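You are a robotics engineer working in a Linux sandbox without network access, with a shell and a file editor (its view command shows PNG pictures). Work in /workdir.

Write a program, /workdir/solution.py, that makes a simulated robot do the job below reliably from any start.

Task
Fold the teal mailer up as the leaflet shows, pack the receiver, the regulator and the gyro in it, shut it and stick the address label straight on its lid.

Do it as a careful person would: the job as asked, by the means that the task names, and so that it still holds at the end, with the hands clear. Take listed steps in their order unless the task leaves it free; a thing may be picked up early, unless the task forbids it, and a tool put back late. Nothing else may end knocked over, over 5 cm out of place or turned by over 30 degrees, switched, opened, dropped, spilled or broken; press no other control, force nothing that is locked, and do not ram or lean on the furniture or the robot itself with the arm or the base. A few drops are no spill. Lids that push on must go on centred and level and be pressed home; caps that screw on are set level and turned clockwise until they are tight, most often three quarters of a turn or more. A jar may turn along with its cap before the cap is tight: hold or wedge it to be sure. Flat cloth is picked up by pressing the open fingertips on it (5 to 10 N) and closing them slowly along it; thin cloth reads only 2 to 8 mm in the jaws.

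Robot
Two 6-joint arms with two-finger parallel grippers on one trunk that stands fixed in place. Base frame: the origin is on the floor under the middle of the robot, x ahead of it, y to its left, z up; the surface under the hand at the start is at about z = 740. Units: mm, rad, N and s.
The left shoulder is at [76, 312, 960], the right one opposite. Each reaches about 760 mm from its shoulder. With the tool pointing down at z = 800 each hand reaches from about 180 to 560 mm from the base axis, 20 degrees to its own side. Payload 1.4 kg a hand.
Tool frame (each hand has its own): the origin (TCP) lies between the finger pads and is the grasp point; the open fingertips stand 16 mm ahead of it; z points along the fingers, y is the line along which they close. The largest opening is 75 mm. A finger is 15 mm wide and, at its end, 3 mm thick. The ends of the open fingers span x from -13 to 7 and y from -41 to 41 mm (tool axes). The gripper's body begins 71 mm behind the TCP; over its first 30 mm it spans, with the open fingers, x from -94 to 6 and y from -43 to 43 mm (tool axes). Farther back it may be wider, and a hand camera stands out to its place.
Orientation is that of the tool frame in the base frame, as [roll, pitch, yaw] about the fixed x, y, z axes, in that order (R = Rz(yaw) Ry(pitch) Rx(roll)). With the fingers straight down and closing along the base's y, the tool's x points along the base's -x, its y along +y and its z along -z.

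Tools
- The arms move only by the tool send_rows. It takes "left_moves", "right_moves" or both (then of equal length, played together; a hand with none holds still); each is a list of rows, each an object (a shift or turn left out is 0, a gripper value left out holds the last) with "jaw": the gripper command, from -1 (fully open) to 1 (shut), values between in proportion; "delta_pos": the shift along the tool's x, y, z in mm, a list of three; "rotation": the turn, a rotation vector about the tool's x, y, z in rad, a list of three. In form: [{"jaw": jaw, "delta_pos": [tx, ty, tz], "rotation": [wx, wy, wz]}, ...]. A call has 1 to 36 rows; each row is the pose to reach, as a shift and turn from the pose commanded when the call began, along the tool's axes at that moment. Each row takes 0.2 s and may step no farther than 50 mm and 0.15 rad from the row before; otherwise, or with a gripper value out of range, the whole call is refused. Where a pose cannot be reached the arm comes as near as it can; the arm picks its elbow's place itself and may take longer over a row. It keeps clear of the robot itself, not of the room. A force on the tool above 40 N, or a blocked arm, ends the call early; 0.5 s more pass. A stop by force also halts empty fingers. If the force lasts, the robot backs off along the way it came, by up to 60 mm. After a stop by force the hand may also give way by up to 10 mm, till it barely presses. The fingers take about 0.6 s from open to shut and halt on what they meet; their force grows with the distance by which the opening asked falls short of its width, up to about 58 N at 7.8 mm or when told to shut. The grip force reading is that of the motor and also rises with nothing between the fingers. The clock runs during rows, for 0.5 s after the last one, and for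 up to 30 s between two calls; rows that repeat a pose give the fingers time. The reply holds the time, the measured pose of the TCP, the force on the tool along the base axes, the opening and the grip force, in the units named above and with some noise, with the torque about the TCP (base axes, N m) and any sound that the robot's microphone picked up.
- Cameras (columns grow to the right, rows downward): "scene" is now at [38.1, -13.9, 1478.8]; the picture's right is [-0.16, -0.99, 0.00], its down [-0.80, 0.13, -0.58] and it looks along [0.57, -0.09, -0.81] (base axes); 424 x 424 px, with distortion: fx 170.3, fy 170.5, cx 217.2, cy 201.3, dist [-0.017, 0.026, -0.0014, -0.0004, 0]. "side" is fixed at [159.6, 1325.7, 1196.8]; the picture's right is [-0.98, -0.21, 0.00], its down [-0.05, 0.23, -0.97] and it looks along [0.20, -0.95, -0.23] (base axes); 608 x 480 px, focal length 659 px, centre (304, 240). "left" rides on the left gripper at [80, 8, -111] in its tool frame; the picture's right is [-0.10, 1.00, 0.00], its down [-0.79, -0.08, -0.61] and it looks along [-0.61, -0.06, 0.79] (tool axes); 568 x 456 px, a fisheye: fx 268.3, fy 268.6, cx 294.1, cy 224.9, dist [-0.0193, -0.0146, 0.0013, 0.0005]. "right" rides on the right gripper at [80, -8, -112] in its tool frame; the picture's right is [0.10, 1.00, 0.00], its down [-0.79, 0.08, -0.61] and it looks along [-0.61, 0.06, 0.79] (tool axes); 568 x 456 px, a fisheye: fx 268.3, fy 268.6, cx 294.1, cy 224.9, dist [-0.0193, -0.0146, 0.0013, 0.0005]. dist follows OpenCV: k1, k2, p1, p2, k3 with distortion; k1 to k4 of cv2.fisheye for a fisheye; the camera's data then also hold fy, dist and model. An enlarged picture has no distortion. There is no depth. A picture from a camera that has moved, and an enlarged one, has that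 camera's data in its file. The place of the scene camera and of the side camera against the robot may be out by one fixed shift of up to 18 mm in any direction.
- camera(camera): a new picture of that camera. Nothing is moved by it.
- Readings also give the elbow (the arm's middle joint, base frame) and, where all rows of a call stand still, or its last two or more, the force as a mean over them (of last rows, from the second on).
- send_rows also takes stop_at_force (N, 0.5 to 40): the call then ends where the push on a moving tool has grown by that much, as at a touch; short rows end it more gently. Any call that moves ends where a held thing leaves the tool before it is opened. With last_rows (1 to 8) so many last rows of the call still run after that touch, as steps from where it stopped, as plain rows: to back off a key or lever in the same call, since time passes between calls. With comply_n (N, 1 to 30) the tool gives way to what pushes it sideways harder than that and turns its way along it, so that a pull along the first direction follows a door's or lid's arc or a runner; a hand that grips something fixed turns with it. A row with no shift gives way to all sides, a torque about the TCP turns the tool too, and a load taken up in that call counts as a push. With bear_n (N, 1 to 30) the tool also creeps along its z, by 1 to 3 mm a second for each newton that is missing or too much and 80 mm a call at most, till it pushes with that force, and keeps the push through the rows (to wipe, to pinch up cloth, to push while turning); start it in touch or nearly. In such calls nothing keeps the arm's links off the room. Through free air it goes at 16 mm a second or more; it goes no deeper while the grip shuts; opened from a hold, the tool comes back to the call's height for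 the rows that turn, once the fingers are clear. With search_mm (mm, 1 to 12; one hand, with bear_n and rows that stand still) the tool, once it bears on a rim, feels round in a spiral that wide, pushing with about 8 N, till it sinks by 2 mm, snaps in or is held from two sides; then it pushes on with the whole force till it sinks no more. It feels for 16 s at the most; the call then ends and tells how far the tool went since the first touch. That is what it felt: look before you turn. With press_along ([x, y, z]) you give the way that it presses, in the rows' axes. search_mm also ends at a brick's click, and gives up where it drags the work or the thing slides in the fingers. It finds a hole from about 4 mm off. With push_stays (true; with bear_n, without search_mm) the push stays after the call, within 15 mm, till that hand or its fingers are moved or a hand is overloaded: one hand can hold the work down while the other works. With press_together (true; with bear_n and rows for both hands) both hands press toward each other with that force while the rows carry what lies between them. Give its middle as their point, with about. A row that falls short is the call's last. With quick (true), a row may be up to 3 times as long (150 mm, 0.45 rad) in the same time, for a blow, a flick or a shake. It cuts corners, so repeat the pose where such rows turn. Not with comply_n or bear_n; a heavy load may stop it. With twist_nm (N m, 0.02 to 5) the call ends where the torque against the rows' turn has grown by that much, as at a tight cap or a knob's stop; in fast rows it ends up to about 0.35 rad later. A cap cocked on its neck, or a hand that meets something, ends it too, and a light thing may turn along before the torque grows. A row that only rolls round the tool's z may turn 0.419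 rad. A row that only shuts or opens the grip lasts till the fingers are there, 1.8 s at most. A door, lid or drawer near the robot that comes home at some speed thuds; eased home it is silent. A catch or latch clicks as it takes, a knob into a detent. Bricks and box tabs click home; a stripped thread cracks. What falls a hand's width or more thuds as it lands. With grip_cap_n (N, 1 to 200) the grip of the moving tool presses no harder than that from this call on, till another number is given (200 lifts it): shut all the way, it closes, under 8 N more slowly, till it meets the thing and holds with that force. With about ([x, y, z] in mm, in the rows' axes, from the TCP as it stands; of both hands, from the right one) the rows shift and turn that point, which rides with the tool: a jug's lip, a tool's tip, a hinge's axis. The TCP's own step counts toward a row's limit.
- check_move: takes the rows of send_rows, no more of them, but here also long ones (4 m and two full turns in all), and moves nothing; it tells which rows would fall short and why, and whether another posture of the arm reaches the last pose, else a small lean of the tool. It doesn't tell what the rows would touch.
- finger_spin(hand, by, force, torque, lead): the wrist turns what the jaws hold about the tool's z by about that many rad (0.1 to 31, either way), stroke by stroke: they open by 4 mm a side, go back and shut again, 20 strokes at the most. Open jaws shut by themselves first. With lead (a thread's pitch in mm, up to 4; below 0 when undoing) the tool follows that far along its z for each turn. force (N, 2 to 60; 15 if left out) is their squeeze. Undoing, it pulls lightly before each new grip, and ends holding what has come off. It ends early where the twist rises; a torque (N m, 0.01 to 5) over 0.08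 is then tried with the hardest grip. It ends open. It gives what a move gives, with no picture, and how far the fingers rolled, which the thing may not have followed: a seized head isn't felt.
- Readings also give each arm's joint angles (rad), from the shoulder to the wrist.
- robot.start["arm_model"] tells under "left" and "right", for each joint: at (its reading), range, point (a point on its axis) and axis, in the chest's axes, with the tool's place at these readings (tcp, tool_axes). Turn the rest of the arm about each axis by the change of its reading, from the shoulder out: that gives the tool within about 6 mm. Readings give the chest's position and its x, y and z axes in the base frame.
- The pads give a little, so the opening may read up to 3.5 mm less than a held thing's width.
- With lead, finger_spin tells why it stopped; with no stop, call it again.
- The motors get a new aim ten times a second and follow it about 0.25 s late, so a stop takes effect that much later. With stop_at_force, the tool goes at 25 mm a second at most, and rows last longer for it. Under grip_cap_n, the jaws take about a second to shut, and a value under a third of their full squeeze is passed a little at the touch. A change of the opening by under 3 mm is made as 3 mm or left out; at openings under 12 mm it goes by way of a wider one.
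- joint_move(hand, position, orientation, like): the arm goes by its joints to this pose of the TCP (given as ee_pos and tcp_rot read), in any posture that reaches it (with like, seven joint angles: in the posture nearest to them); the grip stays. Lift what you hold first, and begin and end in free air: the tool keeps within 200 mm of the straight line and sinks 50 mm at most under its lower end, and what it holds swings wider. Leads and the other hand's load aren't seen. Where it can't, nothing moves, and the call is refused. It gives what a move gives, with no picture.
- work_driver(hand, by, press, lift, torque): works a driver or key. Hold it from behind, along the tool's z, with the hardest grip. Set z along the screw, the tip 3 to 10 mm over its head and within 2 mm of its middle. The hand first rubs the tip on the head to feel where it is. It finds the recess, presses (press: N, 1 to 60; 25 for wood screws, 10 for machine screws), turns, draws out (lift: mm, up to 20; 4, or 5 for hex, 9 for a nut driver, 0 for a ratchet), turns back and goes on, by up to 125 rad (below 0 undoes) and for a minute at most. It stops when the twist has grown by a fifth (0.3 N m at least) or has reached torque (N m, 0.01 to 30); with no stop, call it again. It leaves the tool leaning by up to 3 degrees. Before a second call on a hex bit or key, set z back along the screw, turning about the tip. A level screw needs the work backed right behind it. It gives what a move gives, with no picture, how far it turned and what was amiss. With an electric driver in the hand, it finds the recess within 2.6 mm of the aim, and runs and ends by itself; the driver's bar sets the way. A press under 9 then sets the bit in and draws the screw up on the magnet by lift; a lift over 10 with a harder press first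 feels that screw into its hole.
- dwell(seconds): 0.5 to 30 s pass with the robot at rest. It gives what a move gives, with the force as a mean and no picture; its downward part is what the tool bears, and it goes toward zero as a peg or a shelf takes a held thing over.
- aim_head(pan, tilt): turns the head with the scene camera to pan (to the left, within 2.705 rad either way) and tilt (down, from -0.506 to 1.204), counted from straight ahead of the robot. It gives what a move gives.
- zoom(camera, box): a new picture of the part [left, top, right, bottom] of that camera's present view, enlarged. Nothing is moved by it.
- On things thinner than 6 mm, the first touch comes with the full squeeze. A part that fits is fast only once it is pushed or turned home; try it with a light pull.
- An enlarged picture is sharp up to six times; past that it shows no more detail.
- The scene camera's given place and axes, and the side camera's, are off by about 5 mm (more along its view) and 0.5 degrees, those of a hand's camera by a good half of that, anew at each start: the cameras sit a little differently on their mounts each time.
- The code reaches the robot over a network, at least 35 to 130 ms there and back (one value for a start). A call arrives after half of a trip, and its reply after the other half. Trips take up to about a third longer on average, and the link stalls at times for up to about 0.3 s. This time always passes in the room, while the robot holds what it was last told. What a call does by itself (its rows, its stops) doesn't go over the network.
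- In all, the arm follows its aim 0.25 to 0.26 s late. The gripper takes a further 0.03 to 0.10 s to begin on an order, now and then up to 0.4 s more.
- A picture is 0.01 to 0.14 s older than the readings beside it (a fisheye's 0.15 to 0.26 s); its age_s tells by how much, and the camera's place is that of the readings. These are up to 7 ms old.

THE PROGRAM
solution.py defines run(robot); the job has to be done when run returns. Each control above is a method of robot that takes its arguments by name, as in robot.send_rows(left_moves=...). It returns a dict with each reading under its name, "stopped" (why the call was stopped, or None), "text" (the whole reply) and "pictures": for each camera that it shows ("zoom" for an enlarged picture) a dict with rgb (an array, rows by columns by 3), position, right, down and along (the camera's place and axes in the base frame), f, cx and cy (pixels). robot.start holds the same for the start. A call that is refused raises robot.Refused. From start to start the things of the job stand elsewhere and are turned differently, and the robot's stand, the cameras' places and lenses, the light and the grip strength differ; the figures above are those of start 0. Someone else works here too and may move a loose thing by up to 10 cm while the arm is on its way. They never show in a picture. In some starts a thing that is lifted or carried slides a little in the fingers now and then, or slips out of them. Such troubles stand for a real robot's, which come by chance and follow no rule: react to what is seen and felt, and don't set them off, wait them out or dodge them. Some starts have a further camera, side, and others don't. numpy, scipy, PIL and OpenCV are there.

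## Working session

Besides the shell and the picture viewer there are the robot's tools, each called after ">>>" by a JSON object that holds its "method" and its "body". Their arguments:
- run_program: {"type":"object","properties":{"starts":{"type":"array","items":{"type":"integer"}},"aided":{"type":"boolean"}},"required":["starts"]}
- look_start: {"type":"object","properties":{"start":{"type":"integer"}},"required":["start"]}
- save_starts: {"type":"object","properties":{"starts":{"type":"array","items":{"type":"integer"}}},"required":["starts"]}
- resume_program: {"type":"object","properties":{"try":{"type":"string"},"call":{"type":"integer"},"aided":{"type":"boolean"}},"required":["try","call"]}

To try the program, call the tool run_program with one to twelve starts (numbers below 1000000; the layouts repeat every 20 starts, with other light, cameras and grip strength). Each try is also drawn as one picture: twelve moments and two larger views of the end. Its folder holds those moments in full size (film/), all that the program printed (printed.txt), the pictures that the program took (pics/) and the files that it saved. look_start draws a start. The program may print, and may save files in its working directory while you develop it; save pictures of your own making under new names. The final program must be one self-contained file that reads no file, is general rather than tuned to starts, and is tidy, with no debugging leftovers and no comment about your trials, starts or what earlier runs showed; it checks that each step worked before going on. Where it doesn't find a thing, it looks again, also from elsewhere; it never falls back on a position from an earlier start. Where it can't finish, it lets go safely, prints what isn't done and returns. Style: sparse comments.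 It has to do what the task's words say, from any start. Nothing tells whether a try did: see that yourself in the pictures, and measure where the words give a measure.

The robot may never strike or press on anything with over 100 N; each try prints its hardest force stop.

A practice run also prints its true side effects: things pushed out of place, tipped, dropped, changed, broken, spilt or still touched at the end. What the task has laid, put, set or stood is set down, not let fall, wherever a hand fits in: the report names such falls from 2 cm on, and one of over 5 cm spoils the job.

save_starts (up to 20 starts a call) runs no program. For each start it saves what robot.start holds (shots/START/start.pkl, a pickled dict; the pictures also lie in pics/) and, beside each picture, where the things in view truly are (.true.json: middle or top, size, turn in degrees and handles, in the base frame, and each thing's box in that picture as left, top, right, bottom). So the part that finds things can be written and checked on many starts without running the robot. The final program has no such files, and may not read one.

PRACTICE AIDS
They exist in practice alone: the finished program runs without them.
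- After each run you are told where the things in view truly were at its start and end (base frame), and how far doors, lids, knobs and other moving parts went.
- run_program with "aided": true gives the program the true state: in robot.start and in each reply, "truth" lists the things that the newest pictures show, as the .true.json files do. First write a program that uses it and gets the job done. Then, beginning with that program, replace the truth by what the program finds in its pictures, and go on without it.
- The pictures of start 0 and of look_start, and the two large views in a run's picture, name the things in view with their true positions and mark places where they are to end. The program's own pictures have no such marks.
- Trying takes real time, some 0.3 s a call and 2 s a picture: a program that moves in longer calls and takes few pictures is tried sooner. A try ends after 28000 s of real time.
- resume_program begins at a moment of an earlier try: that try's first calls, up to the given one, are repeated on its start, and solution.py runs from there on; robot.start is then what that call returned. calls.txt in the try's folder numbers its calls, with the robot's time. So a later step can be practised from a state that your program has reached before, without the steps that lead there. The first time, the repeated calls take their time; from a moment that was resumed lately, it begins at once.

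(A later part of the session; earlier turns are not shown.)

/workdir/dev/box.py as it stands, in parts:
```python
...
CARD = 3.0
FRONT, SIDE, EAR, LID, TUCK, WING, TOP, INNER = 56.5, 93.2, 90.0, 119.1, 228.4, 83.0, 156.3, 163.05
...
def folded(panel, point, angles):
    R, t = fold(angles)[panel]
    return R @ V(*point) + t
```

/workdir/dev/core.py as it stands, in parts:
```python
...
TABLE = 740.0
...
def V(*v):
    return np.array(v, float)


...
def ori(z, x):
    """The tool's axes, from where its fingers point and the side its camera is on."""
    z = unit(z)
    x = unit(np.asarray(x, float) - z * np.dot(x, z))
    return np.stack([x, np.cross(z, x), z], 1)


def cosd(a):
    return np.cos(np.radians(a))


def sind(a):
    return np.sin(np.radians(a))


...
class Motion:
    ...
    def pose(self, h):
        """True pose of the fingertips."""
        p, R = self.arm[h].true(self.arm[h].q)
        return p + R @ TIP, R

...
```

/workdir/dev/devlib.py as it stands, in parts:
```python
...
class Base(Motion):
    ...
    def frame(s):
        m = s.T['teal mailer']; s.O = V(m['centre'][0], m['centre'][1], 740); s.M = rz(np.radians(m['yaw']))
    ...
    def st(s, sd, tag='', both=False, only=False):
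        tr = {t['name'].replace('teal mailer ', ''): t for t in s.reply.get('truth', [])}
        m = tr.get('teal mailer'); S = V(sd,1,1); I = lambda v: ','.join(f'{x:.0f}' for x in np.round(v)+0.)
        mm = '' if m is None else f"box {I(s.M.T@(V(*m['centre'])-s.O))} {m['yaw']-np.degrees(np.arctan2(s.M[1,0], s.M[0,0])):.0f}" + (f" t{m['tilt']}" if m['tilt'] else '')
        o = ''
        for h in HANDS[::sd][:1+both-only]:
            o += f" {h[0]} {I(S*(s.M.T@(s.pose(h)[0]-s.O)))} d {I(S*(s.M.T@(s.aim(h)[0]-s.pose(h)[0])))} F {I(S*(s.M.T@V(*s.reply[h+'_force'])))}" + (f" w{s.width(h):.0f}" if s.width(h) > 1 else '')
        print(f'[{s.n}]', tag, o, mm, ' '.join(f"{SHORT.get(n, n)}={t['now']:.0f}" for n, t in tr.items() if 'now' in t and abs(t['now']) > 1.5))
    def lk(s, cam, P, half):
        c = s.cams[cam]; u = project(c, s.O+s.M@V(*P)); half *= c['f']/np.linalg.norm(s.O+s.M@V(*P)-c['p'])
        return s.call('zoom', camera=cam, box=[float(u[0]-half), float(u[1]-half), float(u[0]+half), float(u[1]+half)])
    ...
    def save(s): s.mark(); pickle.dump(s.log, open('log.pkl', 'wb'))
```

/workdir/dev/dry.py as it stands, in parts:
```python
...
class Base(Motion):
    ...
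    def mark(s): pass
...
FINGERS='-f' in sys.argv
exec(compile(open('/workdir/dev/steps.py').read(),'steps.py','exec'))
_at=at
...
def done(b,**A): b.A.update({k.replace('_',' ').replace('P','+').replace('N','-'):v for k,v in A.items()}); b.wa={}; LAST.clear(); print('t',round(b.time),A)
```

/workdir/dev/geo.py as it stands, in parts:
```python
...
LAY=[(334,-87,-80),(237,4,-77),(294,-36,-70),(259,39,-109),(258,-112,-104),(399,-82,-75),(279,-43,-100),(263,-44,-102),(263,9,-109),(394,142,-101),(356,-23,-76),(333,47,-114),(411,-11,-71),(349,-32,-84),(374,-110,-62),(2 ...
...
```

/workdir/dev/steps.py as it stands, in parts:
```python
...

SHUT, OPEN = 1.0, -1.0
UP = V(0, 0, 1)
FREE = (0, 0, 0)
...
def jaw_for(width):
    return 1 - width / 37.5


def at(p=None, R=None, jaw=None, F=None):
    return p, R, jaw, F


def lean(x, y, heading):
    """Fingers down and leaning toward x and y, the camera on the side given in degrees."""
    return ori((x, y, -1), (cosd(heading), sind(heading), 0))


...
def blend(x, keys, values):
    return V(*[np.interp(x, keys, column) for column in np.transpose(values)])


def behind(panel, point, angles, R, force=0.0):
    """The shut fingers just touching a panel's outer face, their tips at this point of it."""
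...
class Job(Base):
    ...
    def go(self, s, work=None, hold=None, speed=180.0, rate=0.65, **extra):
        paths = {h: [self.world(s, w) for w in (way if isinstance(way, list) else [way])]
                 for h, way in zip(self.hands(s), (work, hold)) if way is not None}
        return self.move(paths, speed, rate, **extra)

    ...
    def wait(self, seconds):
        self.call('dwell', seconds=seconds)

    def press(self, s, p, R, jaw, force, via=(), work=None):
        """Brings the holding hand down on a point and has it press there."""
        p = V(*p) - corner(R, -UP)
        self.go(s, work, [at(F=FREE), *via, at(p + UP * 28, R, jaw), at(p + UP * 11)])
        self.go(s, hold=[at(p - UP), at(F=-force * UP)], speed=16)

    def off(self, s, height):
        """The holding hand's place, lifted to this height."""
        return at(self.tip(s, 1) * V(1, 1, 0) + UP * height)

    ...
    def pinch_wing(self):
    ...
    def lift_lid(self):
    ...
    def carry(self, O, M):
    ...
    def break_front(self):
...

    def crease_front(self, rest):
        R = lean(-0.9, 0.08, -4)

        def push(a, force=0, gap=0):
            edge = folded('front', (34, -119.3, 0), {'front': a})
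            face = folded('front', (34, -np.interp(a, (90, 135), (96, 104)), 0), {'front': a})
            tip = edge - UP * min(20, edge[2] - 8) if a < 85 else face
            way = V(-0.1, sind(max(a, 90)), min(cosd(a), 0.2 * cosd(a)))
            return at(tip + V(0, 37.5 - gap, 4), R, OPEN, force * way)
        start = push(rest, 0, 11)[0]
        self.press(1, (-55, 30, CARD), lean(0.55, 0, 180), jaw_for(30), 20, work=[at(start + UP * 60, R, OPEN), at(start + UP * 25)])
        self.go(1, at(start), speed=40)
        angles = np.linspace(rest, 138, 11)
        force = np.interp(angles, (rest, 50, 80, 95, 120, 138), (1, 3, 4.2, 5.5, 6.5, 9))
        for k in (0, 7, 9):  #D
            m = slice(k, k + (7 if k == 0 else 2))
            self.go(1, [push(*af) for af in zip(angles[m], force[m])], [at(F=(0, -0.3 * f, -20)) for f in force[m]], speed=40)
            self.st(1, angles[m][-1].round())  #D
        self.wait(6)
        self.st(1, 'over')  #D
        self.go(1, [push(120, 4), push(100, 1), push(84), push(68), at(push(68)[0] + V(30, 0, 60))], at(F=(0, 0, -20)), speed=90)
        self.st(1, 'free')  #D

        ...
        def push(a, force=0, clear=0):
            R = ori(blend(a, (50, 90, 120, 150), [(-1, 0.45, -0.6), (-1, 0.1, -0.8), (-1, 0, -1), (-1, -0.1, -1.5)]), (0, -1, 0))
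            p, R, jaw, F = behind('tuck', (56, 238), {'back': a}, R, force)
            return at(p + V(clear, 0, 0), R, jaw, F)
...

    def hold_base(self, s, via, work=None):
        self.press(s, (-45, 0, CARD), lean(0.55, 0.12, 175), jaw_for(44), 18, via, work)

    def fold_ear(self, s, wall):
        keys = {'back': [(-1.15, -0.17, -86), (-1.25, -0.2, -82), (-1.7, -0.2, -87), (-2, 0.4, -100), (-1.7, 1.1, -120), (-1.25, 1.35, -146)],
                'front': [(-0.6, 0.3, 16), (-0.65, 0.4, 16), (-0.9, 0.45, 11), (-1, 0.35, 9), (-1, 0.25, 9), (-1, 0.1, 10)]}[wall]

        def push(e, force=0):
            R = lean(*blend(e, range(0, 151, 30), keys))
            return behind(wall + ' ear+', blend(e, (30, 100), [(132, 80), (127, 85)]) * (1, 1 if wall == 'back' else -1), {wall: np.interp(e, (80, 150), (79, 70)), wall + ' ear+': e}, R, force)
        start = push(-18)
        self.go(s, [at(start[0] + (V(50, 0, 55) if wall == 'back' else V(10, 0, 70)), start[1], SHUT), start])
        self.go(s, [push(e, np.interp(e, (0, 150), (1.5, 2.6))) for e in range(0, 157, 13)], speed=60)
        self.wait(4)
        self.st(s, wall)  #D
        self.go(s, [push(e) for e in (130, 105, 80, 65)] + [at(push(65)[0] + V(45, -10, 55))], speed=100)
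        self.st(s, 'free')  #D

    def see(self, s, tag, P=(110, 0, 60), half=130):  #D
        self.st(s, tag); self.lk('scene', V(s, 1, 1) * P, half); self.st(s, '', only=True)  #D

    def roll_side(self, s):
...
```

```bash
cd /workdir; python3 - <<'E'
s=open('dev/steps.py').read()
s=s.replace("""        self.wait(6)
        self.st(1, 'over')  #D
        self.go(1, [push(120, 4)""","""        self.wait(HOLD)
        self.st(1, 'over')  #D
        self.go(1, [push(120, 4)""")
s=s.replace("SHUT, OPEN = 1.0, -1.0","HOLD = 30\nSHUT, OPEN = 1.0, -1.0")
open('dev/steps.py','w').write(s)
E
cat > dev/e.py <<'E'
def run(robot):
    b = Job(robot)
    def look(P, half):
        b.lk('scene', P, half); b.st(1, 'look'); b.frame(); b.mark()
    b.crease_front(26)
    for k in range(3): b.wait(3); b.st(1,'later')
    look((0,0,30),150)
    b.save()
E
./mk dev/e.py 37 27
```

```text
(no output)
```

>>> {"method": "resume_program", "body": {"try": "037_start18", "call": 27, "aided": true}}

```text
start 18: the program ran to its end; ended at 132 s after 12 calls; force stops 0; side effects: ml box is still touched; picture: runs/048_start18/film.png
truly, at the start (base frame, mm): teal mailer middle [311.0, -14.0, 741.0], turned -72.0 degrees; receiver middle [422.0, 374.0, 752.0], turned -10.0 degrees; teal mailer inside top [315.0, -13.0, 743.0], turned -72.0 degrees; regulator middle [412.0, 300.0, 753.0], turned -3.0 degrees; gyro middle [432.0, 449.0, 752.0], turned -1.0 degrees; address label middle [358.0, -368.0, 815.0], turned -70.0 degrees; teal mailer front wall middle [227.0, -40.0, 741.0], turned to 0.0 degrees (shut 90.0, open 0.0); sunscreen middle [265.0, 585.0, 781.0], turned -100.0 degrees; teal mailer right front ear middle [263.0, -150.0, 741.0], turned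 to -0.0 degrees (shut 90.0, open 0.0); teal mailer right outer wall middle [349.0, -133.0, 741.0], turned to -0.0 degrees (shut 90.0, open 0.0); teal mailer right wall top middle [359.0, -166.0, 741.0], turned to 0.0 degrees (shut 90.0, open 0.0); teal mailer back wall middle [395.0, 13.0, 741.0], turned to -0.0 degrees (shut 90.0, open 0.0); teal mailer left front ear middle [194.0, 69.0, 741.0], turned to -0.0 degrees (shut 90.0, open 0.0); teal mailer right back ear middle [428.0, -97.0, 741.0], turned to 0.0 degrees (shut 90.0, open 0.0); teal mailer left outer wall middle [273.0, 105.0, 741.0], turned to -0.0 degrees (shut 90.0, open 0.0); teal mailer right inner wall middle [370.0, -199.0, 741.0], turned to 0.0 degrees (shut 90.0, open 0.0)
truly, at the end (base frame, mm): teal mailer middle [380.0, -6.0, 741.0], turned -94.0 degrees; receiver middle [422.0, 374.0, 752.0], turned -10.0 degrees; teal mailer inside top [384.0, -7.0, 743.0], turned -94.0 degrees; regulator middle [412.0, 300.0, 753.0], turned -3.0 degrees; gyro middle [432.0, 449.0, 752.0], turned -1.0 degrees; address label middle [358.0, -368.0, 815.0], turned -70.0 degrees; teal mailer left outer wall middle [388.0, 118.0, 742.0], turned to 0.1 degrees (shut 90.0, open 0.0); teal mailer left back ear middle [468.0, 103.0, 760.0], turned to 0.1 degrees (shut 90.0, open 0.0); teal mailer back wall middle [461.0, -12.0, 761.0], turned to 37.9 degrees (shut 90.0, open 0.0); teal mailer right front ear middle [311.0, -117.0, 771.0], turned to -1.1 degrees (shut 90.0, open 0.0); teal mailer left front ear middle [326.0, 112.0, 771.0], turned to -1.1 degrees (shut 90.0, open 0.0); teal mailer front wall middle [319.0, -3.0, 772.0], turned to 81.5 degrees (shut 90.0, open 0.0); teal mailer left wall top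 middle [390.0, 153.0, 742.0], turned to 0.0 degrees (shut 90.0, open 0.0); teal mailer right outer wall middle [372.0, -131.0, 742.0], turned to 0.1 degrees (shut 90.0, open 0.0); teal mailer left inner wall middle [393.0, 187.0, 742.0], turned to -0.0 degrees (shut 90.0, open 0.0); teal mailer left lid wing middle [536.0, 89.0, 814.0], turned to 0.2 degrees (shut 90.0, open 0.0)
truly, parts that move: teal mailer front wall turns from 90 (shut) to 0 (open) degrees: 0 at the start, 0 to 137 on the way, 81.5 at the end; teal mailer right front ear turns from 90 (shut) to 0 (open) degrees: -0 at the start, -4.5 to -0 on the way, -1.1 at the end; teal mailer right outer wall turns from 90 (shut) to 0 (open) degrees: -0 at the start, -0 to 0.5 on the way, 0.1 at the end; teal mailer right wall top turns from 90 (shut) to 0 (open) degrees: 0 at the start, 0 to 0 on the way, -0 at the end; teal mailer back wall turns from 90 (shut) to 0 (open) degrees: -0 at the start, -0 to 37.9 on the way, 37.9 at the end; teal mailer left front ear turns from 90 (shut) to 0 (open) degrees: -0 at the start, -4.5 to 0.1 on the way, -1.1 at the end; teal mailer right back ear turns from 90 (shut) to 0 (open) degrees: 0 at the start, 0 to 0.1 on the way, 0.1 at the end; teal mailer left outer wall turns from 90 (shut) to 0 (open) degrees: -0 at the start, -0 to 0.5 on the way, 0.1 at the end
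[31] 93.0  r 35,-13,48 d -1,-5,-3 F 3,-5,3 w75 box 0,1,1 0 F=94 B=38
[32] 116.0  r 35,2,44 d -1,-3,2 F 0,-5,3 w75 box 0,1,1 0 F=115 B=38
[33] 138.0  r 36,15,35 d -2,0,4 F -1,-4,5 w75 box 0,1,1 0 F=136 B=38 Lfe=-2 Rfe=-2
[34] over  r 37,16,34 d -3,-1,5 F -1,-4,5 w75 box 1,1,1 0 F=137 B=38 Lfe=-4 Rfe=-4
[35] free  r 65,-46,102 d -1,2,2 F 0,0,-2 w75 box 1,1,1 0 B=38 F=82
[36] later  r 65,-46,102 d -1,2,1 F 0,1,-1 w75 box 0,1,1 0 B=38 F=82
[37] later  r 65,-46,102 d -1,2,1 F -1,0,-2 w75 box 0,1,1 0 B=38 F=82
[38] later  r 65,-46,103 d -1,2,0 F -1,-1,-1 w75 box 0,1,1 0 B=38 F=82
[39] look  r 65,-46,103 d -1,2,0 F -1,-1,-1 w75 box 0,1,1 0 B=38 F=82
MARK 39
MARK 39
```

```bash
cd /workdir; sed -i 's/^HOLD = 30/HOLD = 6/' dev/steps.py; cat > dev/e.py <<'E'
def run(robot):
    b = Job(robot); self = b
    R = lean(-0.9, 0.08, -4)
    def push(a, force=0, gap=0):
        edge = folded('front', (34, -119.3, 0), {'front': a})
        face = folded('front', (34, -np.interp(a, (90, 135), (96, 104)), 0), {'front': a})
        tip = edge - UP * min(20, edge[2] - 8) if a < 85 else face
        way = V(-0.1, sind(max(a, 90)), min(cosd(a), 0.2 * cosd(a)))
        return at(tip + V(0, 37.5 - gap, 4), R, OPEN, force * way)
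    start = push(75, 0, 11)[0]
    b.go(1, [at(start + UP * 45, R, OPEN), at(start)])
    b.go(1, [push(80, 2), push(95, 5.5), push(120, 6.5), push(138, 9)], at(F=(0, -2.5, -20)), speed=40); b.st(1, 138)
    for a, f in ((142, 12), (146, 15), (150, 19)):
        b.go(1, push(a, f), speed=40); b.st(1, a, True)
    b.lk('scene', (60, -30, 20), 90)
    b.wait(4); b.st(1, 'over')
    self.go(1, [push(135, 5), push(120, 4), push(100, 1), push(84), push(68), at(push(68)[0] + V(30, 0, 60))], at(F=(0, 0, -20)), speed=90)
    self.st(1, 'free')
    b.lk('scene', (0, 0, 30), 150); b.st(1, 'look')
    b.save()
E
./mk dev/e.py 48 39
```

```text
(no output)
```

>>> {"method": "resume_program", "body": {"try": "048_start18", "call": 39, "aided": true}}

```text
start 18: the program ran to its end; ended at 148 s after 9 calls; force stops 0; side effects: ml box is still touched; picture: runs/049_start18/film.png
truly, at the start (base frame, mm): teal mailer middle [311.0, -14.0, 741.0], turned -72.0 degrees; receiver middle [422.0, 374.0, 752.0], turned -10.0 degrees; teal mailer inside top [315.0, -13.0, 743.0], turned -72.0 degrees; regulator middle [412.0, 300.0, 753.0], turned -3.0 degrees; gyro middle [432.0, 449.0, 752.0], turned -1.0 degrees; address label middle [358.0, -368.0, 815.0], turned -70.0 degrees; teal mailer front wall middle [227.0, -40.0, 741.0], turned to 0.0 degrees (shut 90.0, open 0.0); sunscreen middle [265.0, 585.0, 781.0], turned -100.0 degrees; teal mailer right front ear middle [263.0, -150.0, 741.0], turned to -0.0 degrees (shut 90.0, open 0.0); teal mailer right outer wall middle [349.0, -133.0, 741.0], turned to -0.0 degrees (shut 90.0, open 0.0); teal mailer right wall top middle [359.0, -166.0, 741.0], turned to 0.0 degrees (shut 90.0, open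 0.0); teal mailer back wall middle [395.0, 13.0, 741.0], turned to -0.0 degrees (shut 90.0, open 0.0); teal mailer left front ear middle [194.0, 69.0, 741.0], turned to -0.0 degrees (shut 90.0, open 0.0); teal mailer right back ear middle [428.0, -97.0, 741.0], turned to 0.0 degrees (shut 90.0, open 0.0); teal mailer left outer wall middle [273.0, 105.0, 741.0], turned to -0.0 degrees (shut 90.0, open 0.0); teal mailer right inner wall middle [370.0, -199.0, 741.0], turned to 0.0 degrees (shut 90.0, open 0.0)
truly, at the end (base frame, mm): teal mailer middle [380.0, -7.0, 741.0], turned -94.0 degrees; receiver middle [422.0, 374.0, 752.0], turned -10.0 degrees; teal mailer inside top [384.0, -7.0, 743.0], turned -94.0 degrees; regulator middle [412.0, 300.0, 753.0], turned -3.0 degrees; gyro middle [432.0, 449.0, 752.0], turned -1.0 degrees; address label middle [358.0, -368.0, 815.0], turned -70.0 degrees; teal mailer left outer wall middle [388.0, 118.0, 742.0], turned to 0.1 degrees (shut 90.0, open 0.0); teal mailer left back ear middle [468.0, 103.0, 760.0], turned to 0.1 degrees (shut 90.0, open 0.0); teal mailer back wall middle [462.0, -12.0, 761.0], turned to 37.9 degrees (shut 90.0, open 0.0); teal mailer right front ear middle [304.0, -113.0, 772.0], turned to -32.6 degrees (shut 90.0, open 0.0); teal mailer front wall middle [325.0, -3.0, 773.0], turned to 91.8 degrees (shut 90.0, open 0.0); teal mailer left wall top middle [390.0, 153.0, 742.0], turned to -0.0 degrees (shut 90.0, open 0.0); teal mailer left front ear middle [318.0, 109.0, 772.0], turned to -32.6 degrees (shut 90.0, open 0.0); teal mailer right outer wall middle [372.0, -131.0, 742.0], turned to 0.1 degrees (shut 90.0, open 0.0); teal mailer left inner wall middle [392.0, 187.0, 742.0],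 turned to -0.0 degrees (shut 90.0, open 0.0); teal mailer left lid wing middle [536.0, 89.0, 814.0], turned to 0.2 degrees (shut 90.0, open 0.0)
truly, parts that move: teal mailer front wall turns from 90 (shut) to 0 (open) degrees: 0 at the start, 0 to 157.9 on the way, 91.8 at the end; teal mailer right front ear turns from 90 (shut) to 0 (open) degrees: -0 at the start, -67.4 to -0 on the way, -32.6 at the end; teal mailer right outer wall turns from 90 (shut) to 0 (open) degrees: -0 at the start, -0 to 0.5 on the way, 0.1 at the end; teal mailer right wall top turns from 90 (shut) to 0 (open) degrees: 0 at the start, 0 to 0 on the way, -0 at the end; teal mailer back wall turns from 90 (shut) to 0 (open) degrees: -0 at the start, -0 to 37.9 on the way, 37.9 at the end; teal mailer left front ear turns from 90 (shut) to 0 (open) degrees: -0 at the start, -67.4 to 0.1 on the way, -32.6 at the end; teal mailer right back ear turns from 90 (shut) to 0 (open) degrees: 0 at the start, 0 to 0.1 on the way, 0.1 at the end; teal mailer left outer wall turns from 90 (shut) to 0 (open) degrees: -0 at the start, -0 to 0.5 on the way, 0.1 at the end
[41] 138  r 39,20,37 d -5,-4,1 F 0,-6,7 w75 box 1,0,1 0 F=138 B=38 Lfe=-6 Rfe=-6
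[42] 142  r 39,22,35 d -5,-4,1 F 0,-7,7 w75 l -50,20,0 d 1,9,5 F 0,1,20 w30 box 1,0,1 0 F=141 B=38 Lfe=-13 Rfe=-13
[43] 146  r 39,23,31 d -5,-4,2 F 0,-7,11 w75 l -50,20,0 d 1,9,5 F 0,2,21 w30 box 1,0,1 0 F=144 B=38 Lfe=-20 Rfe=-20
[44] 150  r 40,24,28 d -6,-3,2 F 0,-5,15 w75 l -50,20,0 d 1,9,5 F 0,2,22 w30 box 1,0,1 0 F=148 B=38 Lfe=-31 Rfe=-31
[46] over  r 40,28,22 d -6,-7,9 F -3,-4,9 w75 box 1,0,1 0 F=158 B=38 Lfe=-67 Rfe=-67
[47] free  r 67,-46,101 d -3,2,2 F -1,1,-1 w75 box 1,0,1 0 B=38 Rfe=-33 F=92 Lfe=-33
[48] look  r 67,-46,101 d -3,2,2 F -1,1,-1 w75 box 1,0,1 0 B=38 Rfe=-33 F=92 Lfe=-33
MARK 48
```

```bash
cd /workdir; python3 - <<'E'
s=open('dev/steps.py').read()
s=s.replace("HOLD = 6\n","")
a=s.index("    def crease_front"); b=s.index("    def hold_base")
new='''    def crush(self, push):
        """Presses a wall down till it lies low enough to spring back upright."""
        for force in (12, 14, 16, 18, 20, 20):
            self.go(1, push(148, force), speed=40)
            self.st(1, force)  #D
            if self.pose('right')[0][2] - TABLE < push(151)[0][2]:
                break
        self.go(1, push(151, 9))
        self.wait(3)
        self.st(1, 'over')  #D

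    def crease_front(self, rest):
        R = lean(-0.9, 0.08, -4)

        def push(a, force=0, gap=0):
            edge = folded('front', (34, -119.3, 0), {'front': a})
            face = folded('front', (34, -np.interp(a, (90, 135), (96, 104)), 0), {'front': a})
            tip = edge - UP * min(20, edge[2] - 8) if a < 85 else face
            way = V(-0.1, sind(max(a, 90)), min(cosd(a), 0.2 * cosd(a)))
            return at(tip + V(0, 37.5 - gap, 4), R, OPEN, force * way)
        start = push(rest, 0, 11)[0]
        self.press(1, (-55, 30, CARD), lean(0.55, 0, 180), jaw_for(30), 20, work=[at(start + UP * 60, R, OPEN), at(start + UP * 25)])
        self.go(1, at(start), speed=40)
        angles = np.linspace(rest, 138, 11)
        force = np.interp(angles, (rest, 50, 80, 95, 120, 138), (1, 3, 4.2, 5.5, 6.5, 9))
        self.go(1, [push(*af) for af in zip(angles, force)], [at(F=(0, -0.3 * f, -20)) for f in force], speed=40)
        self.crush(push)
        self.go(1, [push(130, 4), push(110, 1), push(95), push(78), at(push(78)[0] + V(30, 0, 60))], at(F=(0, 0, -20)), speed=90)
        self.st(1, 'free')  #D

    def crease_back(self, rest):
        def push(a, force=0, y=106, clear=0):
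            R = ori(blend(a, (50, 90, 120, 135), [(-1, 0.45, -0.6), (-1, 0.1, -0.8), (-1, 0, -1), (-0.6, -0.1, -1)]), (0, -1, 0))
            panel = 'tuck' if y > TUCK else 'lid' if y > LID else 'back'
            p, R, jaw, F = behind(panel, (np.interp(y, (106, 238), (30, 56)), y), {'back': a}, R, force)
            return at(p + V(clear, 0, 0), R, jaw, F * V(1, np.interp(force, (5, 12), (1, 0.6)), 1))
        self.press(1, (-203, 0, CARD), lean(0.55, 0, 180), OPEN, 18, [self.off(1, 28), at((-203, 0, 40))], work=[at((160, -20, 150)), push(75, 0, 238, 100)])
        self.go(1, [push(rest - 9, 0, 238, 60), push(rest - 9, 0, 238)], speed=120)
        self.go(1, [push(a, np.interp(a, (rest, rest * 1.8), (0, 3)), 238) for a in np.linspace(rest, 135, 10)], speed=110)
        self.st(1, 'tuck')  #D
        self.go(1, [push(135, 330 / (y - FRONT), y) for y in (200, 165, 135, 116, 106)], speed=70)
        self.st(1, 'wall')  #D
        self.crush(push)
        self.go(1, [push(135, 3)] + [push(a) for a in (120, 105, 90, 78)] + [push(78, 0, 106, 140)], speed=120)
        self.st(1, 'free')  #D

'''
s=s[:a]+new+s[b:]
s=s.replace("{wall: np.interp(e, (80, 150), (79, 70)), wall + ' ear+': e}","{wall: np.interp(e, (80, 150), (87, 77)), wall + ' ear+': e}")
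s=s.replace("start = push(-18)","start = push(-42)")
s=s.replace("for e in range(0, 157, 13)], speed=60)","for e in range(-26, 157, 13)], speed=70)")
s=s.replace("    def see(self",'''    def stand_wall(self, s, wall):
        R, y = (lean(-1.15, -0.1, -86), 104) if wall == 'back' else (lean(-0.6, 0.35, 10), -104)
        push = lambda a, force=0: behind(wall, (74, y), {wall: a}, R, force)
        clear = at(push(58)[0] + V(80, 0, 25), R)
        self.go(s, [clear, push(58)])
        self.go(s, [push(75, 1), push(93, 3)], speed=70)
        self.st(s, 'stood')  #D
        self.go(s, [push(75), clear], speed=120)
        self.st(s, 'free')  #D

    def see(self''')
open('dev/steps.py','w').write(s)
E
cat > dev/e.py <<'E'
def run(robot):
    b = Job(robot)
    def look(P, half):
        b.lk('scene', P, half); b.st(1, 'look'); b.frame(); b.mark()
    b.crease_front(26); look((0, 0, 30), 170)
    b.crease_back(42); look((0, 0, 30), 170)
    b.hold_base(-1,[at((-160,-10,150))],[at(F=FREE),at((203,0,60))]); look((0, 0, 30), 170)
    b.fold_ear(-1, 'back'); b.stand_wall(-1, 'back'); look((-60, 0, 30), 130)
    b.fold_ear(-1, 'front'); b.stand_wall(-1, 'front'); look((-60, 0, 30), 130)
    b.save()
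E
cat dev/dry.py dev/d1.py
```

```text
"""dry run: steps against a fake robot; prints the tightest clearances of each call"""
import sys; sys.path.insert(0,'/workdir/dev')
exec(open('/workdir/dev/geo.py').read())
LAST={}
_fold=fold
def fold(angles):
    LAST.update(angles); return _fold(angles)
class W(tuple): pass
_S={}
def cloud(A):
    k=tuple(sorted((n,round(float(v))) for n,v in A.items()))
    if k not in _S:
        if 'flat' not in _S: _S['flat']=sheet({},5)
        F=_fold(A); P={n:v@F[n][0].T+F[n][1] for n,v in _S['flat'].items()}
        Q=np.vstack(list(P.values()))
        if 'tip' in A: c=V(0,-FRONT,0); Q=np.vstack([v if n.startswith('front') else (v-c)@rx(np.radians(A['tip'])).T+c for n,v in P.items()])
        _S[k]=(cKDTree(Q),np.concatenate([[n]*len(v) for n,v in P.items()]))
    return _S[k]
class Base(Motion):
    verbose=True; feeder=250
    def __init__(s,L):
        s.arm={h:Arm(h) for h in HANDS}; s.O,s.M=frame(*L); s.A={}; s.w={h:75 for h in HANDS}; s.time=0; s.rows=[]; s.draw=[]; s.wa={}
        for h,a in s.arm.items():
            a.q=a.goal=a.drive=a.ik(V(315,-250*a.sign,957),ori((0,0,-1),(-1,0,0)))[0]; a.sent=a.read=a.fk(a.q)
    def tip(s, sd, k=0): return V(sd,1,1)*(s.M.T@(s.aim(HANDS[::sd][k])[0]-s.O))
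    def st(s,*a,**k): pass
    def mark(s): pass
    def lk(s,*a): pass
    def width(s,h): return s.w[h]
    def call(s,name,**k): s.time+=k.get('seconds',0)+.2
    def move(s,paths,*a,**k):
        n=max(len(w) for w in paths.values()); s.ways=None
        for i in range(n):
            s.wa=s.was[i] if getattr(s,'was',None) and i<len(s.was) else s.wa
            Motion.move(s,{h:[w[min(i,len(w)-1)]] for h,w in paths.items()},*a,**k)
        s.was=None; s.time+=.7; s.report(); return True
    def travel(s,*a,**k): Motion.travel(s,*a,**k); s.time+=.7; s.report(); return True
    def play(s,steps,**k):
        n=len(next(iter(steps.values()))); s.time+=.2*n
        for i in range(n):
            D={}
            for h,seq in steps.items():
                a=s.arm[h]; q,jaw,F=seq[i]; a.q=a.goal=q; a.push=F
                if jaw is not None: s.w[h]=(1-jaw)*37.5
            if i==n-1 or i%3==2: s.look_over(list(steps),i==n-1)
        return True
    def look_over(s,hs,end):
        T,names=cloud({**s.A,**s.wa}); H={}; R=s.rows
        for h,a in s.arm.items():
            P=parts(a,a.q,s.w[h]); H[h]={n:(v-s.O)@s.M for n,v in P.items()}
            if h in hs:
                m=np.minimum(a.q-a.LOW,a.HIGH-a.q); R.append((h[0]+' m',np.degrees(m.min()),f'j{m.argmin()+1}')); R.append((h[0]+' elbow',np.degrees(a.q[2]-a.LOW[2]),''))
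                d=a.q+a.jacobian(a.q).T@a.push/a.STIFF
                R.append((h[0]+' plank',min(plank(np.vstack(list(x.values()))) for x in (P,parts(a,d,s.w[h]))),''))
                Q=np.vstack(list(H[h].values())); R.append((h[0]+' feeder',np.linalg.norm(np.maximum(np.abs(Q-[s.feeder+60,0,0])-[60,150,75],0),axis=1).min(),''))
            for n,v in H[h].items():
                if not end and s.wa: continue
                d,i=T.query(v,distance_upper_bound=14)
                for nm in set(names[i[d<14]]):
                    if n!='finger' or FINGERS: R.append((f'{h[0]} {n}:{nm}',d[d<14][names[i[d<14]]==nm].min()-1.5,''))
                R.append((f'{h[0]} {n}:table',v[:,2].min()+(15 if n=='finger' else 0),'') ) if n!='finger' or (h in hs and a.push[2]>-1) else None
        Ql=np.vstack(list(H['left'].values()))[::2]; R.append(('gap',cKDTree(Ql).query(np.vstack(list(H['right'].values()))[::2],distance_upper_bound=60)[0].min(),'')); s.H=H
    def report(s):
        f=sys._getframe(2)
        while f.f_code.co_name in ('go','fly','press'): f=f.f_back
        B={}
        for k,v,t in s.rows:
            if k not in B or v<B[k][0]: B[k]=(v,t)
        lim=lambda k: 18 if k.endswith(' m') else 40 if 'elbow' in k else 30 if 'plank' in k else 20 if k=='gap' or 'table' in k or 'feeder' in k else 2 if 'finger' in k else 9
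        o=' '.join(f'{k}={v:.0f}{t}' for k,(v,t) in B.items() if v<lim(k))
        if o and s.verbose: print(f'  {f.f_code.co_name}:{f.f_lineno}',o)
        s.rows=[]
    def pic(s,tag=''):
        ims=[]; T,_=cloud({**s.A,**s.wa})
        for A in (V([1,0,0],[0,-1,0],[0,0,1]),V([1,0,0],[0,0,-1],[0,-1,0]),V([0,1,0],[0,0,-1],[1,0,0])):
            im=np.full((330,420,3),255,np.uint8); L=[(T.data,(150,150,0))]+[(v,{'finger':(0,0,200),'cam':(0,160,0)}.get(n,(60,60,60) if k=='right' else (160,100,100))) for k in s.H for n,v in s.H[k].items() if n!='fore']
            Q=np.vstack([v@A.T for v,c in L]); C=np.vstack([np.tile(c,(len(v),1)) for v,c in L]); o=Q[:,2].argsort(); u=(Q[o,:2]*.85+[210,165 if A[2,2] else 310]).astype(int); ok=(u>=0).all(1)&(u<[420,330]).all(1)
            im[u[ok,1],u[ok,0]]=C[o][ok]; cv2.putText(im,tag,(3,12),0,.4,(0,0,0)); ims.append(im)
        s.draw.append(np.hstack(ims))
FINGERS='-f' in sys.argv
exec(compile(open('/workdir/dev/steps.py').read(),'steps.py','exec'))
_at=at
def at(*a,**k):
    w=W(_at(*a,**k)); w.A=dict(LAST); return w
_go=Job.go
def go(s,sd,work=None,hold=None,**k):
    ws=work if isinstance(work,list) else [work]; s.was=[]; cur=s.wa
    for w in ws:
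        A=getattr(w,'A',None)
        if A: cur={(n.replace('+','-') if sd<0 else n):v for n,v in A.items()}
        s.was.append(cur)
    LAST.clear(); return _go(s,sd,work,hold,**k)
Job.go=go
_grip=Job.grip
def grip(s,back,front=0,*a):
    w=_grip(s,back,front,*a); w.A['tip']=front; LAST['tip']=front; return w
Job.grip=grip
def done(b,**A): b.A.update({k.replace('_',' ').replace('P','+').replace('N','-'):v for k,v in A.items()}); b.wa={}; LAST.clear(); print('t',round(b.time),A)
from dry import *
b=Job(LAY[18]); G=frame(390,-20,-90)
b.pinch_wing(); b.lift_lid(); done(b,back=50,wingP=33); b.carry(*G); b.break_front(); done(b,front=26,back=40)
b.crease_front(26); done(b,front=79); b.crease_back(42); done(b,back=77)
b.hold_base(-1,[at((-160,-10,150))],[at(F=FREE),at((203,0,60))]); b.fold_ear(-1,'back'); done(b,back_earN=85,back=60); b.fold_ear(-1,'front'); done(b,front_earN=85,front=65)
b.roll_side(-1); done(b,outerN=90,topN=90,innerN=90)
```

```bash
cd /workdir/dev; cat > d1.py <<'E'
from dry import *
b=Job(LAY[18]); G=frame(390,-20,-90)
b.pinch_wing(); b.lift_lid(); done(b,back=50,wingP=33); b.carry(*G); b.break_front(); done(b,front=26,back=40)
b.crease_front(26); done(b,front=88); b.crease_back(42); done(b,back=87)
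b.hold_base(-1,[at((-160,-10,150))],[at(F=FREE),at((203,0,60))]); b.fold_ear(-1,'back'); done(b,back_earN=85,back=69); b.stand_wall(-1,'back'); done(b,back=87); b.fold_ear(-1,'front'); done(b,front_earN=85,front=69); b.stand_wall(-1,'front'); done(b,front=87)
b.roll_side(-1); done(b,outerN=90,topN=90,innerN=90)
E
time python3 d1.py -f 2>&1 | sed -n '/front.: 26/,$p' | cut -c1-220; cd ..; ./mk dev/e.py 37 27
```

```text
t 69 {'front': 26, 'back': 40}
  crease_front:169 l finger:base=0 l finger:table=17
  crease_front:170 l finger:base=0
  crease_front:173 r finger:front=-0 l finger:base=0
  crush:151 r finger:front=0 l finger:base=0
  crush:151 r finger:front=0 l finger:base=0
  crush:151 r finger:front=0 l finger:base=0
  crush:151 r finger:front=0 l finger:base=0
  crush:151 r finger:front=0 l finger:base=0
  crush:151 r finger:front=0 l finger:base=0
  crush:155 r finger:front=0 l finger:base=0
  crease_front:175 r finger:front=0 l finger:base=0
t 96 {'front': 88}
  crease_back:184 l finger:base=0 l finger:table=17 l body:lid=8 l body:wing-=6 l wrist:tuck=0
  crease_back:184 l finger:inner-=-0 l finger:table=17
  crease_back:185 l finger:inner-=-0 r finger:tuck=0
  crease_back:186 r finger:tuck=0 l finger:inner-=-0
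  crease_back:188 r finger:lid=0 l finger:inner-=-0 r finger:back=1
  crush:151 r finger:back=1 l finger:inner-=-0
  crush:151 r finger:back=1 l finger:inner-=-0
  crush:151 r finger:back=1 l finger:inner-=-0
  crush:151 r finger:back=1 l finger:inner-=-0
  crush:151 r finger:back=1 l finger:inner-=-0
  crush:151 r finger:back=1 l finger:inner-=-0
  crush:155 r finger:back=1 l finger:inner-=-0
  crease_back:191 r feeder=0 r finger:lid=-1 r finger:back=0 l finger:inner-=-0 r cam:wing+=1 r finger:wing+=-0 r body:back ear+=-0 r body:wing+=-1 r body:lid=-0
t 131 {'back': 87}
  hold_base:195 r feeder=0 l finger:inner-=-0 l finger:table=17 r finger:wing+=-0 r finger:lid=1 r body:lid=9 r body:tuck=6 r body:wing+=0 r wrist:tuck=0
  hold_base:195 r finger:base=-1 r finger:table=13 r body:front=8 r wrist:tuck=-0
  fold_ear:205 l elbow=38 r finger:base=0 r body:front=8 r wrist:tuck=-0 l finger:back ear-=0
  fold_ear:206 r finger:base=0 r body:front=8 r wrist:tuck=-0 l finger:back ear-=0
  fold_ear:209 r finger:base=0 r body:front=8 l finger:back ear-=1 r wrist:tuck=-0
t 157 {'back_earN': 85, 'back': 69}
  stand_wall:216 r finger:base=0 r body:front=8 l finger:back=1 l finger:back ear-=1 l finger:wing-=-1 l body:wing-=-1
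  stand_wall:217 r finger:base=0 r body:front=8 l finger:lid=2 l finger:back=0 l finger:back ear-=1 l finger:wing-=-1 l body:wing-=1 r wrist:tuck=-1
  stand_wall:219 r finger:base=0 r body:front=8 l finger:back=0 l finger:back ear-=1 l finger:wing-=-1 l body:wing-=1
t 162 {'back': 87}
  fold_ear:205 r finger:base=0 r wrist:tuck=-0 l finger:front ear-=1
  fold_ear:206 r finger:base=0 r wrist:tuck=-0 l finger:front ear-=0
  fold_ear:209 r finger:base=0 r wrist:tuck=-0 l finger:front ear-=0
t 177 {'front_earN': 85, 'front': 69}
  stand_wall:216 r finger:base=0 r wrist:tuck=-0 l m=18j3 l finger:front=0
  stand_wall:217 r finger:base=0 r wrist:tuck=-0 l finger:front=0 r finger:front=-0 r body:front=3
  stand_wall:219 r finger:base=0 r wrist:tuck=-0 l m=18j3 l finger:front=0
t 182 {'front': 87}
  pry:85 r finger:base=0 r wrist:tuck=-0
  pry:87 r finger:base=0 r wrist:tuck=-0 l finger:inner-=0 l finger:table=14 l finger:top-=2
  pry:94 r finger:base=0 r wrist:tuck=-0 l finger:inner-=0 l finger:top-=2 l finger:wing-=-1 l body:wing-=-1
  pry:97 r finger:base=0 r wrist:tuck=-0 l finger:inner-=0 l finger:wing-=1
  roll_side:231 r finger:base=0 r wrist:tuck=-0
  roll_side:232 r finger:base=0 r wrist:tuck=-0 l finger:inner-=-1
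  roll_side:235 r finger:base=0 r wrist:tuck=-0 l finger:inner-=1
  roll_side:235 r finger:base=0 r wrist:tuck=-0 l finger:wing-=0 l finger:lid=1 l body:tuck=-0
  roll_side:248 r finger:base=0 r wrist:tuck=-0 l finger:inner-=1 l finger:tuck=-0 l body:tuck=-1
  roll_side:248 r finger:base=0 r wrist:tuck=-0 l finger:inner-=1
  roll_side:248 r finger:base=0 r wrist:tuck=-0 l finger:inner-=2
  roll_side:252 r finger:base=0 r wrist:tuck=-0 l finger:front ear-=0
  roll_side:252 r finger:base=0 r wrist:tuck=-0 l finger:outer-=2 l finger:front ear-=0
  roll_side:252 r finger:base=0 r wrist:tuck=-0 l finger:top-=-0 l finger:inner-=-1 l finger:outer-=2 l finger:front ear-=1
  roll_side:254 r finger:base=0 r wrist:tuck=-0 l finger:top-=-1 l finger:inner-=-1 l finger:outer-=-1 l finger:front ear-=-1
  roll_side:257 l plank=26 r finger:base=0 r wrist:tuck=-0 l finger:top-=-1 l finger:inner-=-1 l finger:outer-=-1 l finger:front ear-=-1
  roll_side:259 r finger:base=0 r wrist:tuck=-0 l finger:top-=-1 l finger:inner-=-1 l finger:outer-=-1 l finger:front ear-=-1
t 218 {'outerN': 90, 'topN': 90, 'innerN': 90}
real	0m8.328s
user	0m8.309s
sys	0m0.132s
```

```bash
cd /workdir/dev; cat geo.py opt.py o1.py
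```

```text
"""offline checks: hand shape, distances, drawing"""
import sys; sys.path.insert(0,'/workdir/dev')
exec(open('/workdir/dev/core.py').read()+open('/workdir/dev/box.py').read())
from scipy.spatial import cKDTree
np.set_printoptions(precision=1, suppress=True, linewidth=200)
def _finger():
    P=[]
    for z in np.arange(16,-59,-4.):
        x0=np.interp(-z,[-16,32,43,53],[-6,-48,-60,-94]); t=np.interp(-z,[-16,12,60],[3,7,25])
        for x in np.linspace(x0,6.5,max(int((6.5-x0)/5),2)+1): P+=[(x,0,z),(x,t,z)]
        for y in np.arange(0,t,5): P+=[(x0,y,z),(6.5,y,z)]
    return np.array(P)
FING=_finger()
def _box(lo,hi,d=8):
    g=np.stack(np.meshgrid(*[np.linspace(a,b,int((b-a)/d)+2) for a,b in zip(lo,hi)],indexing='ij'),-1).reshape(-1,3)
    return g[((g==lo)|(g==hi)).any(1)]
def _cyl(a,b,r,d=9):
    a,b=V(*a),V(*b); z=unit(b-a); x=unit(np.cross(z,[.3,.5,.81])); y=np.cross(z,x)
    return np.array([a+(b-a)*t+r*(np.cos(u)*x+np.sin(u)*y) for t in np.linspace(0,1,int(np.linalg.norm(b-a)/d)+2) for u in np.arange(0,6.28,d/r)]+[a,b])
BODY=np.vstack([_box((-94,-43,-86),(6,43,-60)),_cyl((-44,0,-86),(-44,0,-195),29),_box((-92,-15,-108),(-72,15,-86))])
CAMB=np.vstack([_box((-15,-5,-126),(80,5,-116)),_box((74,-18,-134),(100,18,-106))])
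def parts(arm,q,width):
    p,R,sh,el,wr,hub,mo=arm.fk(q,True)
    f=np.vstack([(FING+[0,width/2,0])*[1,s,1] for s in (1,-1)])
    ac=rz(arm.sign*q[0])[:,1]
    return dict(finger=p+f@R.T, body=p+BODY@R.T, cam=p+CAMB@R.T,
        wrist=np.vstack([_cyl(hub-mo*30,hub-mo*100,31),_cyl(wr-ac*42,wr+ac*42,33),_cyl(wr,hub,40)]), fore=_cyl(wr,el,36,14))
def sheet(angles,d=4):
    out={}
    for n,(R,t) in fold(angles).items():
        o=np.array(PANELS[n][3],np.float32); lo,hi=o.min(0),o.max(0)
        g=[(x,y) for x in np.arange(lo[0],hi[0],d) for y in np.arange(lo[1],hi[1],d) if cv2.pointPolygonTest(o,(float(x),float(y)),False)>0]
        for a,b in zip(o,np.roll(o,1,0)): g+=[a+(b-a)*u for u in np.linspace(0,1,int(np.linalg.norm(b-a)/2)+2)]
        g=np.array(g); out[n]=np.c_[g,np.full(len(g),1.5)]@R.T+t
    return out
def plank(P):
    d=np.maximum(np.abs(P-[0,0,830])-[160,450,30],0); return np.linalg.norm(d,axis=1).min()
def frame(x,y,yaw): return V(x,y,740),rz(np.radians(yaw))
def check(F,angles,tag='',draw=None,**hands):
    """hands: r=(tip,R,width) in the M frame"""
    O,M=F; S=sheet(angles); names=np.concatenate([[n]*len(v) for n,v in S.items()]); T=cKDTree(np.vstack(list(S.values()))); H={}; out=tag
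    for k,(tip,R,w) in hands.items():
        a=Arm({'r':'right','l':'left'}[k]); q,m=a.ik(O+M@V(*tip)-M@R@TIP,M@R); P=parts(a,q,w); j=np.minimum(q-a.LOW,a.HIGH-q).argmin()
        out+=f' | {k} m{np.degrees(m):.0f}(j{j+1}) plank{plank(np.vstack(list(P.values()))):.0f}'
        P={n:(v-O)@M for n,v in P.items()}; H[k]=P
        for n,v in P.items():
            d,i=T.query(v); b=d.argmin()
            if d[b]<15: out+=f' {n}:{names[i[b]]}={d[b]-1.5:.0f}'
            if n!='finger' and v[:,2].min()<15: out+=f' {n}:table={v[:,2].min():.0f}'
    if len(H)==2:
        d=[(cKDTree(v).query(u)[0].min(),n,m) for n,u in H['r'].items() for m,v in H['l'].items()]; d=min(d); out+=f' | gap {d[0]:.0f} {d[1]}-{d[2]}'
    print(out)
    if draw is not None:
        ims=[]
        for A in (V([1,0,0],[0,-1,0],[0,0,1]),V([1,0,0],[0,0,-1],[0,-1,0]),V([0,1,0],[0,0,-1],[1,0,0])):
            im=np.full((330,420,3),255,np.uint8); L=[(np.vstack(list(S.values())),(150,150,0))]+[(v,{'finger':(0,0,200),'cam':(0,160,0)}.get(n,(60,60,60) if k=='r' else (160,100,100))) for k in H for n,v in H[k].items() if n!='fore']
            Q=np.vstack([v@A.T for v,c in L]); C=np.vstack([np.tile(c,(len(v),1)) for v,c in L]); o=Q[:,2].argsort(); u=(Q[o,:2]*.75+[210,165 if A[2,2] else 300]).astype(int); ok=(u>=0).all(1)&(u<[420,330]).all(1)
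            im[u[ok,1],u[ok,0]]=C[o][ok]; cv2.putText(im,tag,(3,12),0,.4,(0,0,0)); ims.append(im)
        draw.append(np.hstack(ims))
def show(draw): cv2.imwrite('/workdir/pics/a.png',np.vstack(draw))
LAY=[(334,-87,-80),(237,4,-77),(294,-36,-70),(259,39,-109),(258,-112,-104),(399,-82,-75),(279,-43,-100),(263,-44,-102),(263,9,-109),(394,142,-101),(356,-23,-76),(333,47,-114),(411,-11,-71),(349,-32,-84),(374,-110,-62),(257,-3,-98),(277,-100,-113),(348,-40,-73),(311,-14,-72),(281,49,-76)]
def mir(tip,z,x,w=0,s=1): m=V(s,1,1); return (V(*tip)*m,ori(V(*z)*m,V(*x)*m),w)
"""offline: choose a hand orientation (lean x, lean y, camera heading) with the best clearances"""
from dry import *
from scipy.optimize import minimize
def O3(u):
    return ori((u[0],u[1],-1),(cosd(u[2]),sind(u[2]),0))
SPOTS=[(390,20,-90),(390,-90,-90),(390,110,-90)]
def clear(tip,R,w,A,other=None,hand='right',spots=SPOTS,skip=(),s=1):
    if isinstance(A,list):
        out={}
        for i,a in enumerate(A):
            for k,v in clear(tip,R,w,a,other,hand,spots[:1] if i else spots,skip).items():
                if k not in out or v[0]<out[k][0]: out[k]=v
        return out
    T,names=cloud(A); out={}
    def put(k,v,want): 
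        if k not in out or v<out[k][0]: out[k]=(v,want)
    for i,L in enumerate(spots):
        O,M=frame(*L); a=Arm(hand); q,m=a.ik(O+M@V(*tip)-M@R@TIP,M@R); P=parts(a,q,w)
        mm=np.minimum(q-a.LOW,a.HIGH-q); put('m j%d'%(mm.argmin()+1),np.degrees(m),18); put('elbow',np.degrees(q[2]-a.LOW[2]),40)
        put('plank',plank(np.vstack(list(P.values()))),45)
        P={n:(v-O)@M for n,v in P.items()}
        for n,v in P.items():
            if i and n in('finger','body','cam'): continue
            if n=='finger':
                d,j=T.query(v,distance_upper_bound=14); ok=d<14
                for nm in set(names[j[ok]])-set(skip): put('finger:'+nm,d[ok][names[j[ok]]==nm].min()-1.5,9)
                continue
            d,j=T.query(v[::2],distance_upper_bound=32); b=d.argmin()
            if d[b]<32: put(n+':'+names[j[b]],d[b]-1.5,22)
            put(n+':table',v[:,2].min(),28)
        Q=np.vstack(list(P.values()))
        if not i: put('feeder',np.linalg.norm(np.maximum(np.abs(Q-[390,0,0])-[60,150,75],0),axis=1).min(),25)
        if other is not None: put('gap',min(other[i].query(Q[::3],distance_upper_bound=45)[0].min(),45),28)
    return out
def holder(tip,R,w,hand='left',spots=SPOTS):
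    out=[]
    for L in spots:
        O,M=frame(*L); a=Arm(hand); q,m=a.ik(O+M@V(*tip)-M@R@TIP,M@R); out.append(cKDTree((np.vstack(list(parts(a,q,w).values()))-O)@M))
    return out
def tight(c): return ' '.join(f'{k}={v:.0f}' for k,(v,w) in c.items() if v<w)
def best(fn,u0,A,other=None,pull=1.0,tag='',**k):
    """fn(R) -> tip, width, extra cost"""
    S=V(1,1,100)
    def cost(u):
        R=O3(u*S); tip,w,extra=fn(R); c=clear(tip,R,w,A,other,**k)
        return sum(max(1-v/w,0)**2 for v,w in c.values())*10+extra+pull*np.linalg.norm(turn_of(O3(u0).T@R))**2
    o=minimize(cost,V(*u0)/S,method='Nelder-Mead',options=dict(initial_simplex=V(*u0)/S+np.vstack([np.zeros(3),np.eye(3)*.3]),xatol=.02,fatol=.01,maxfev=140))
    u=o.x*S; R=O3(u); tip,w,extra=fn(R); print(tag,f'({u[0]:.2f}, {u[1]:.2f}, {u[2]:.0f})',tip.round(0),f'x{extra:.2f}',tight(clear(tip,R,w,A,other,**k))); return u
def pushing(panel,point,A,weight=.01):
    def fn(R):
        p=behind(panel,point,A,R)[0]; Q,t=fold(A)[panel]; return p,0,weight*max(-(Q.T@(p-t))[2]-7,0)**2
    return fn
def lever(panel,point,A,want,weight=.02):
    """cost when the finger's contact lies nearer to the crease than want"""
    _,c,way,outline=PANELS[panel]; outline=np.array(outline,np.float32)
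    def fn(R):
        p=behind(panel,point,A,R)[0]; Q,t=fold(A)[panel]
        P=(np.vstack([FINGER,FINGER*V(1,-1,1)])@R.T+p-t)@Q; P=P[[cv2.pointPolygonTest(outline,(x,y),True)>-3 for x,y,z in P]]
        w=np.exp((P[:,2]-P[:,2].max())/1.5); r=((P[:,:2]-c)@way*w).sum()/w.sum(); fn.r=r
        return p,0,weight*max(want-r,0)**2+.01*max(-(Q.T@(p-t))[2]-7,0)**2
    return fn
from opt import *
import opt
A={'front':79,'back':60,'wing+':33,'back ear+':85}
other=holder((-45,0,3),lean(.55,.12,175),44)
def low(point,A):
    outline=np.array(PANELS['front ear+'][3],np.float32)
    def fn(R):
        p=behind('front ear+',point,A,R)[0]; Q,t=fold(A)['front ear+']
        P=(np.vstack([FINGER,FINGER*V(1,-1,1)])@R.T+p-t)@Q; P=P[[cv2.pointPolygonTest(outline,(x,y),True)>-3 for x,y,z in P]]
        w=np.exp((P[:,2]-P[:,2].max())/1.5); c=(P[:,:2]*w[:,None]).sum(0)/w.sum(); fn.c=(c*[1,-1]-[90,56.5]).round()
        return p,0,.01*max(point[0]-3-c[0],0)**2+.005*max(point[1]-5-c[1],0)**2*max(cosd(A['front ear+']),.3)
    return fn
u=(-.7,.4,20)
for e in (0,30,60,90,120,150):
    B={**A,'front ear+':e,'front':np.interp(e,(80,150),(82,68))}; f=low((np.interp(e,(30,90),(134,127)),np.interp(e,(30,120),(-80,-86))),B); u=best(f,u,B,other,skip=('front ear+',),tag=f'front {e}',pull=1,spots=[(390,20,-90),(390,-90,-90),(390,90,-90)]); print('   contact',f.c)
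```

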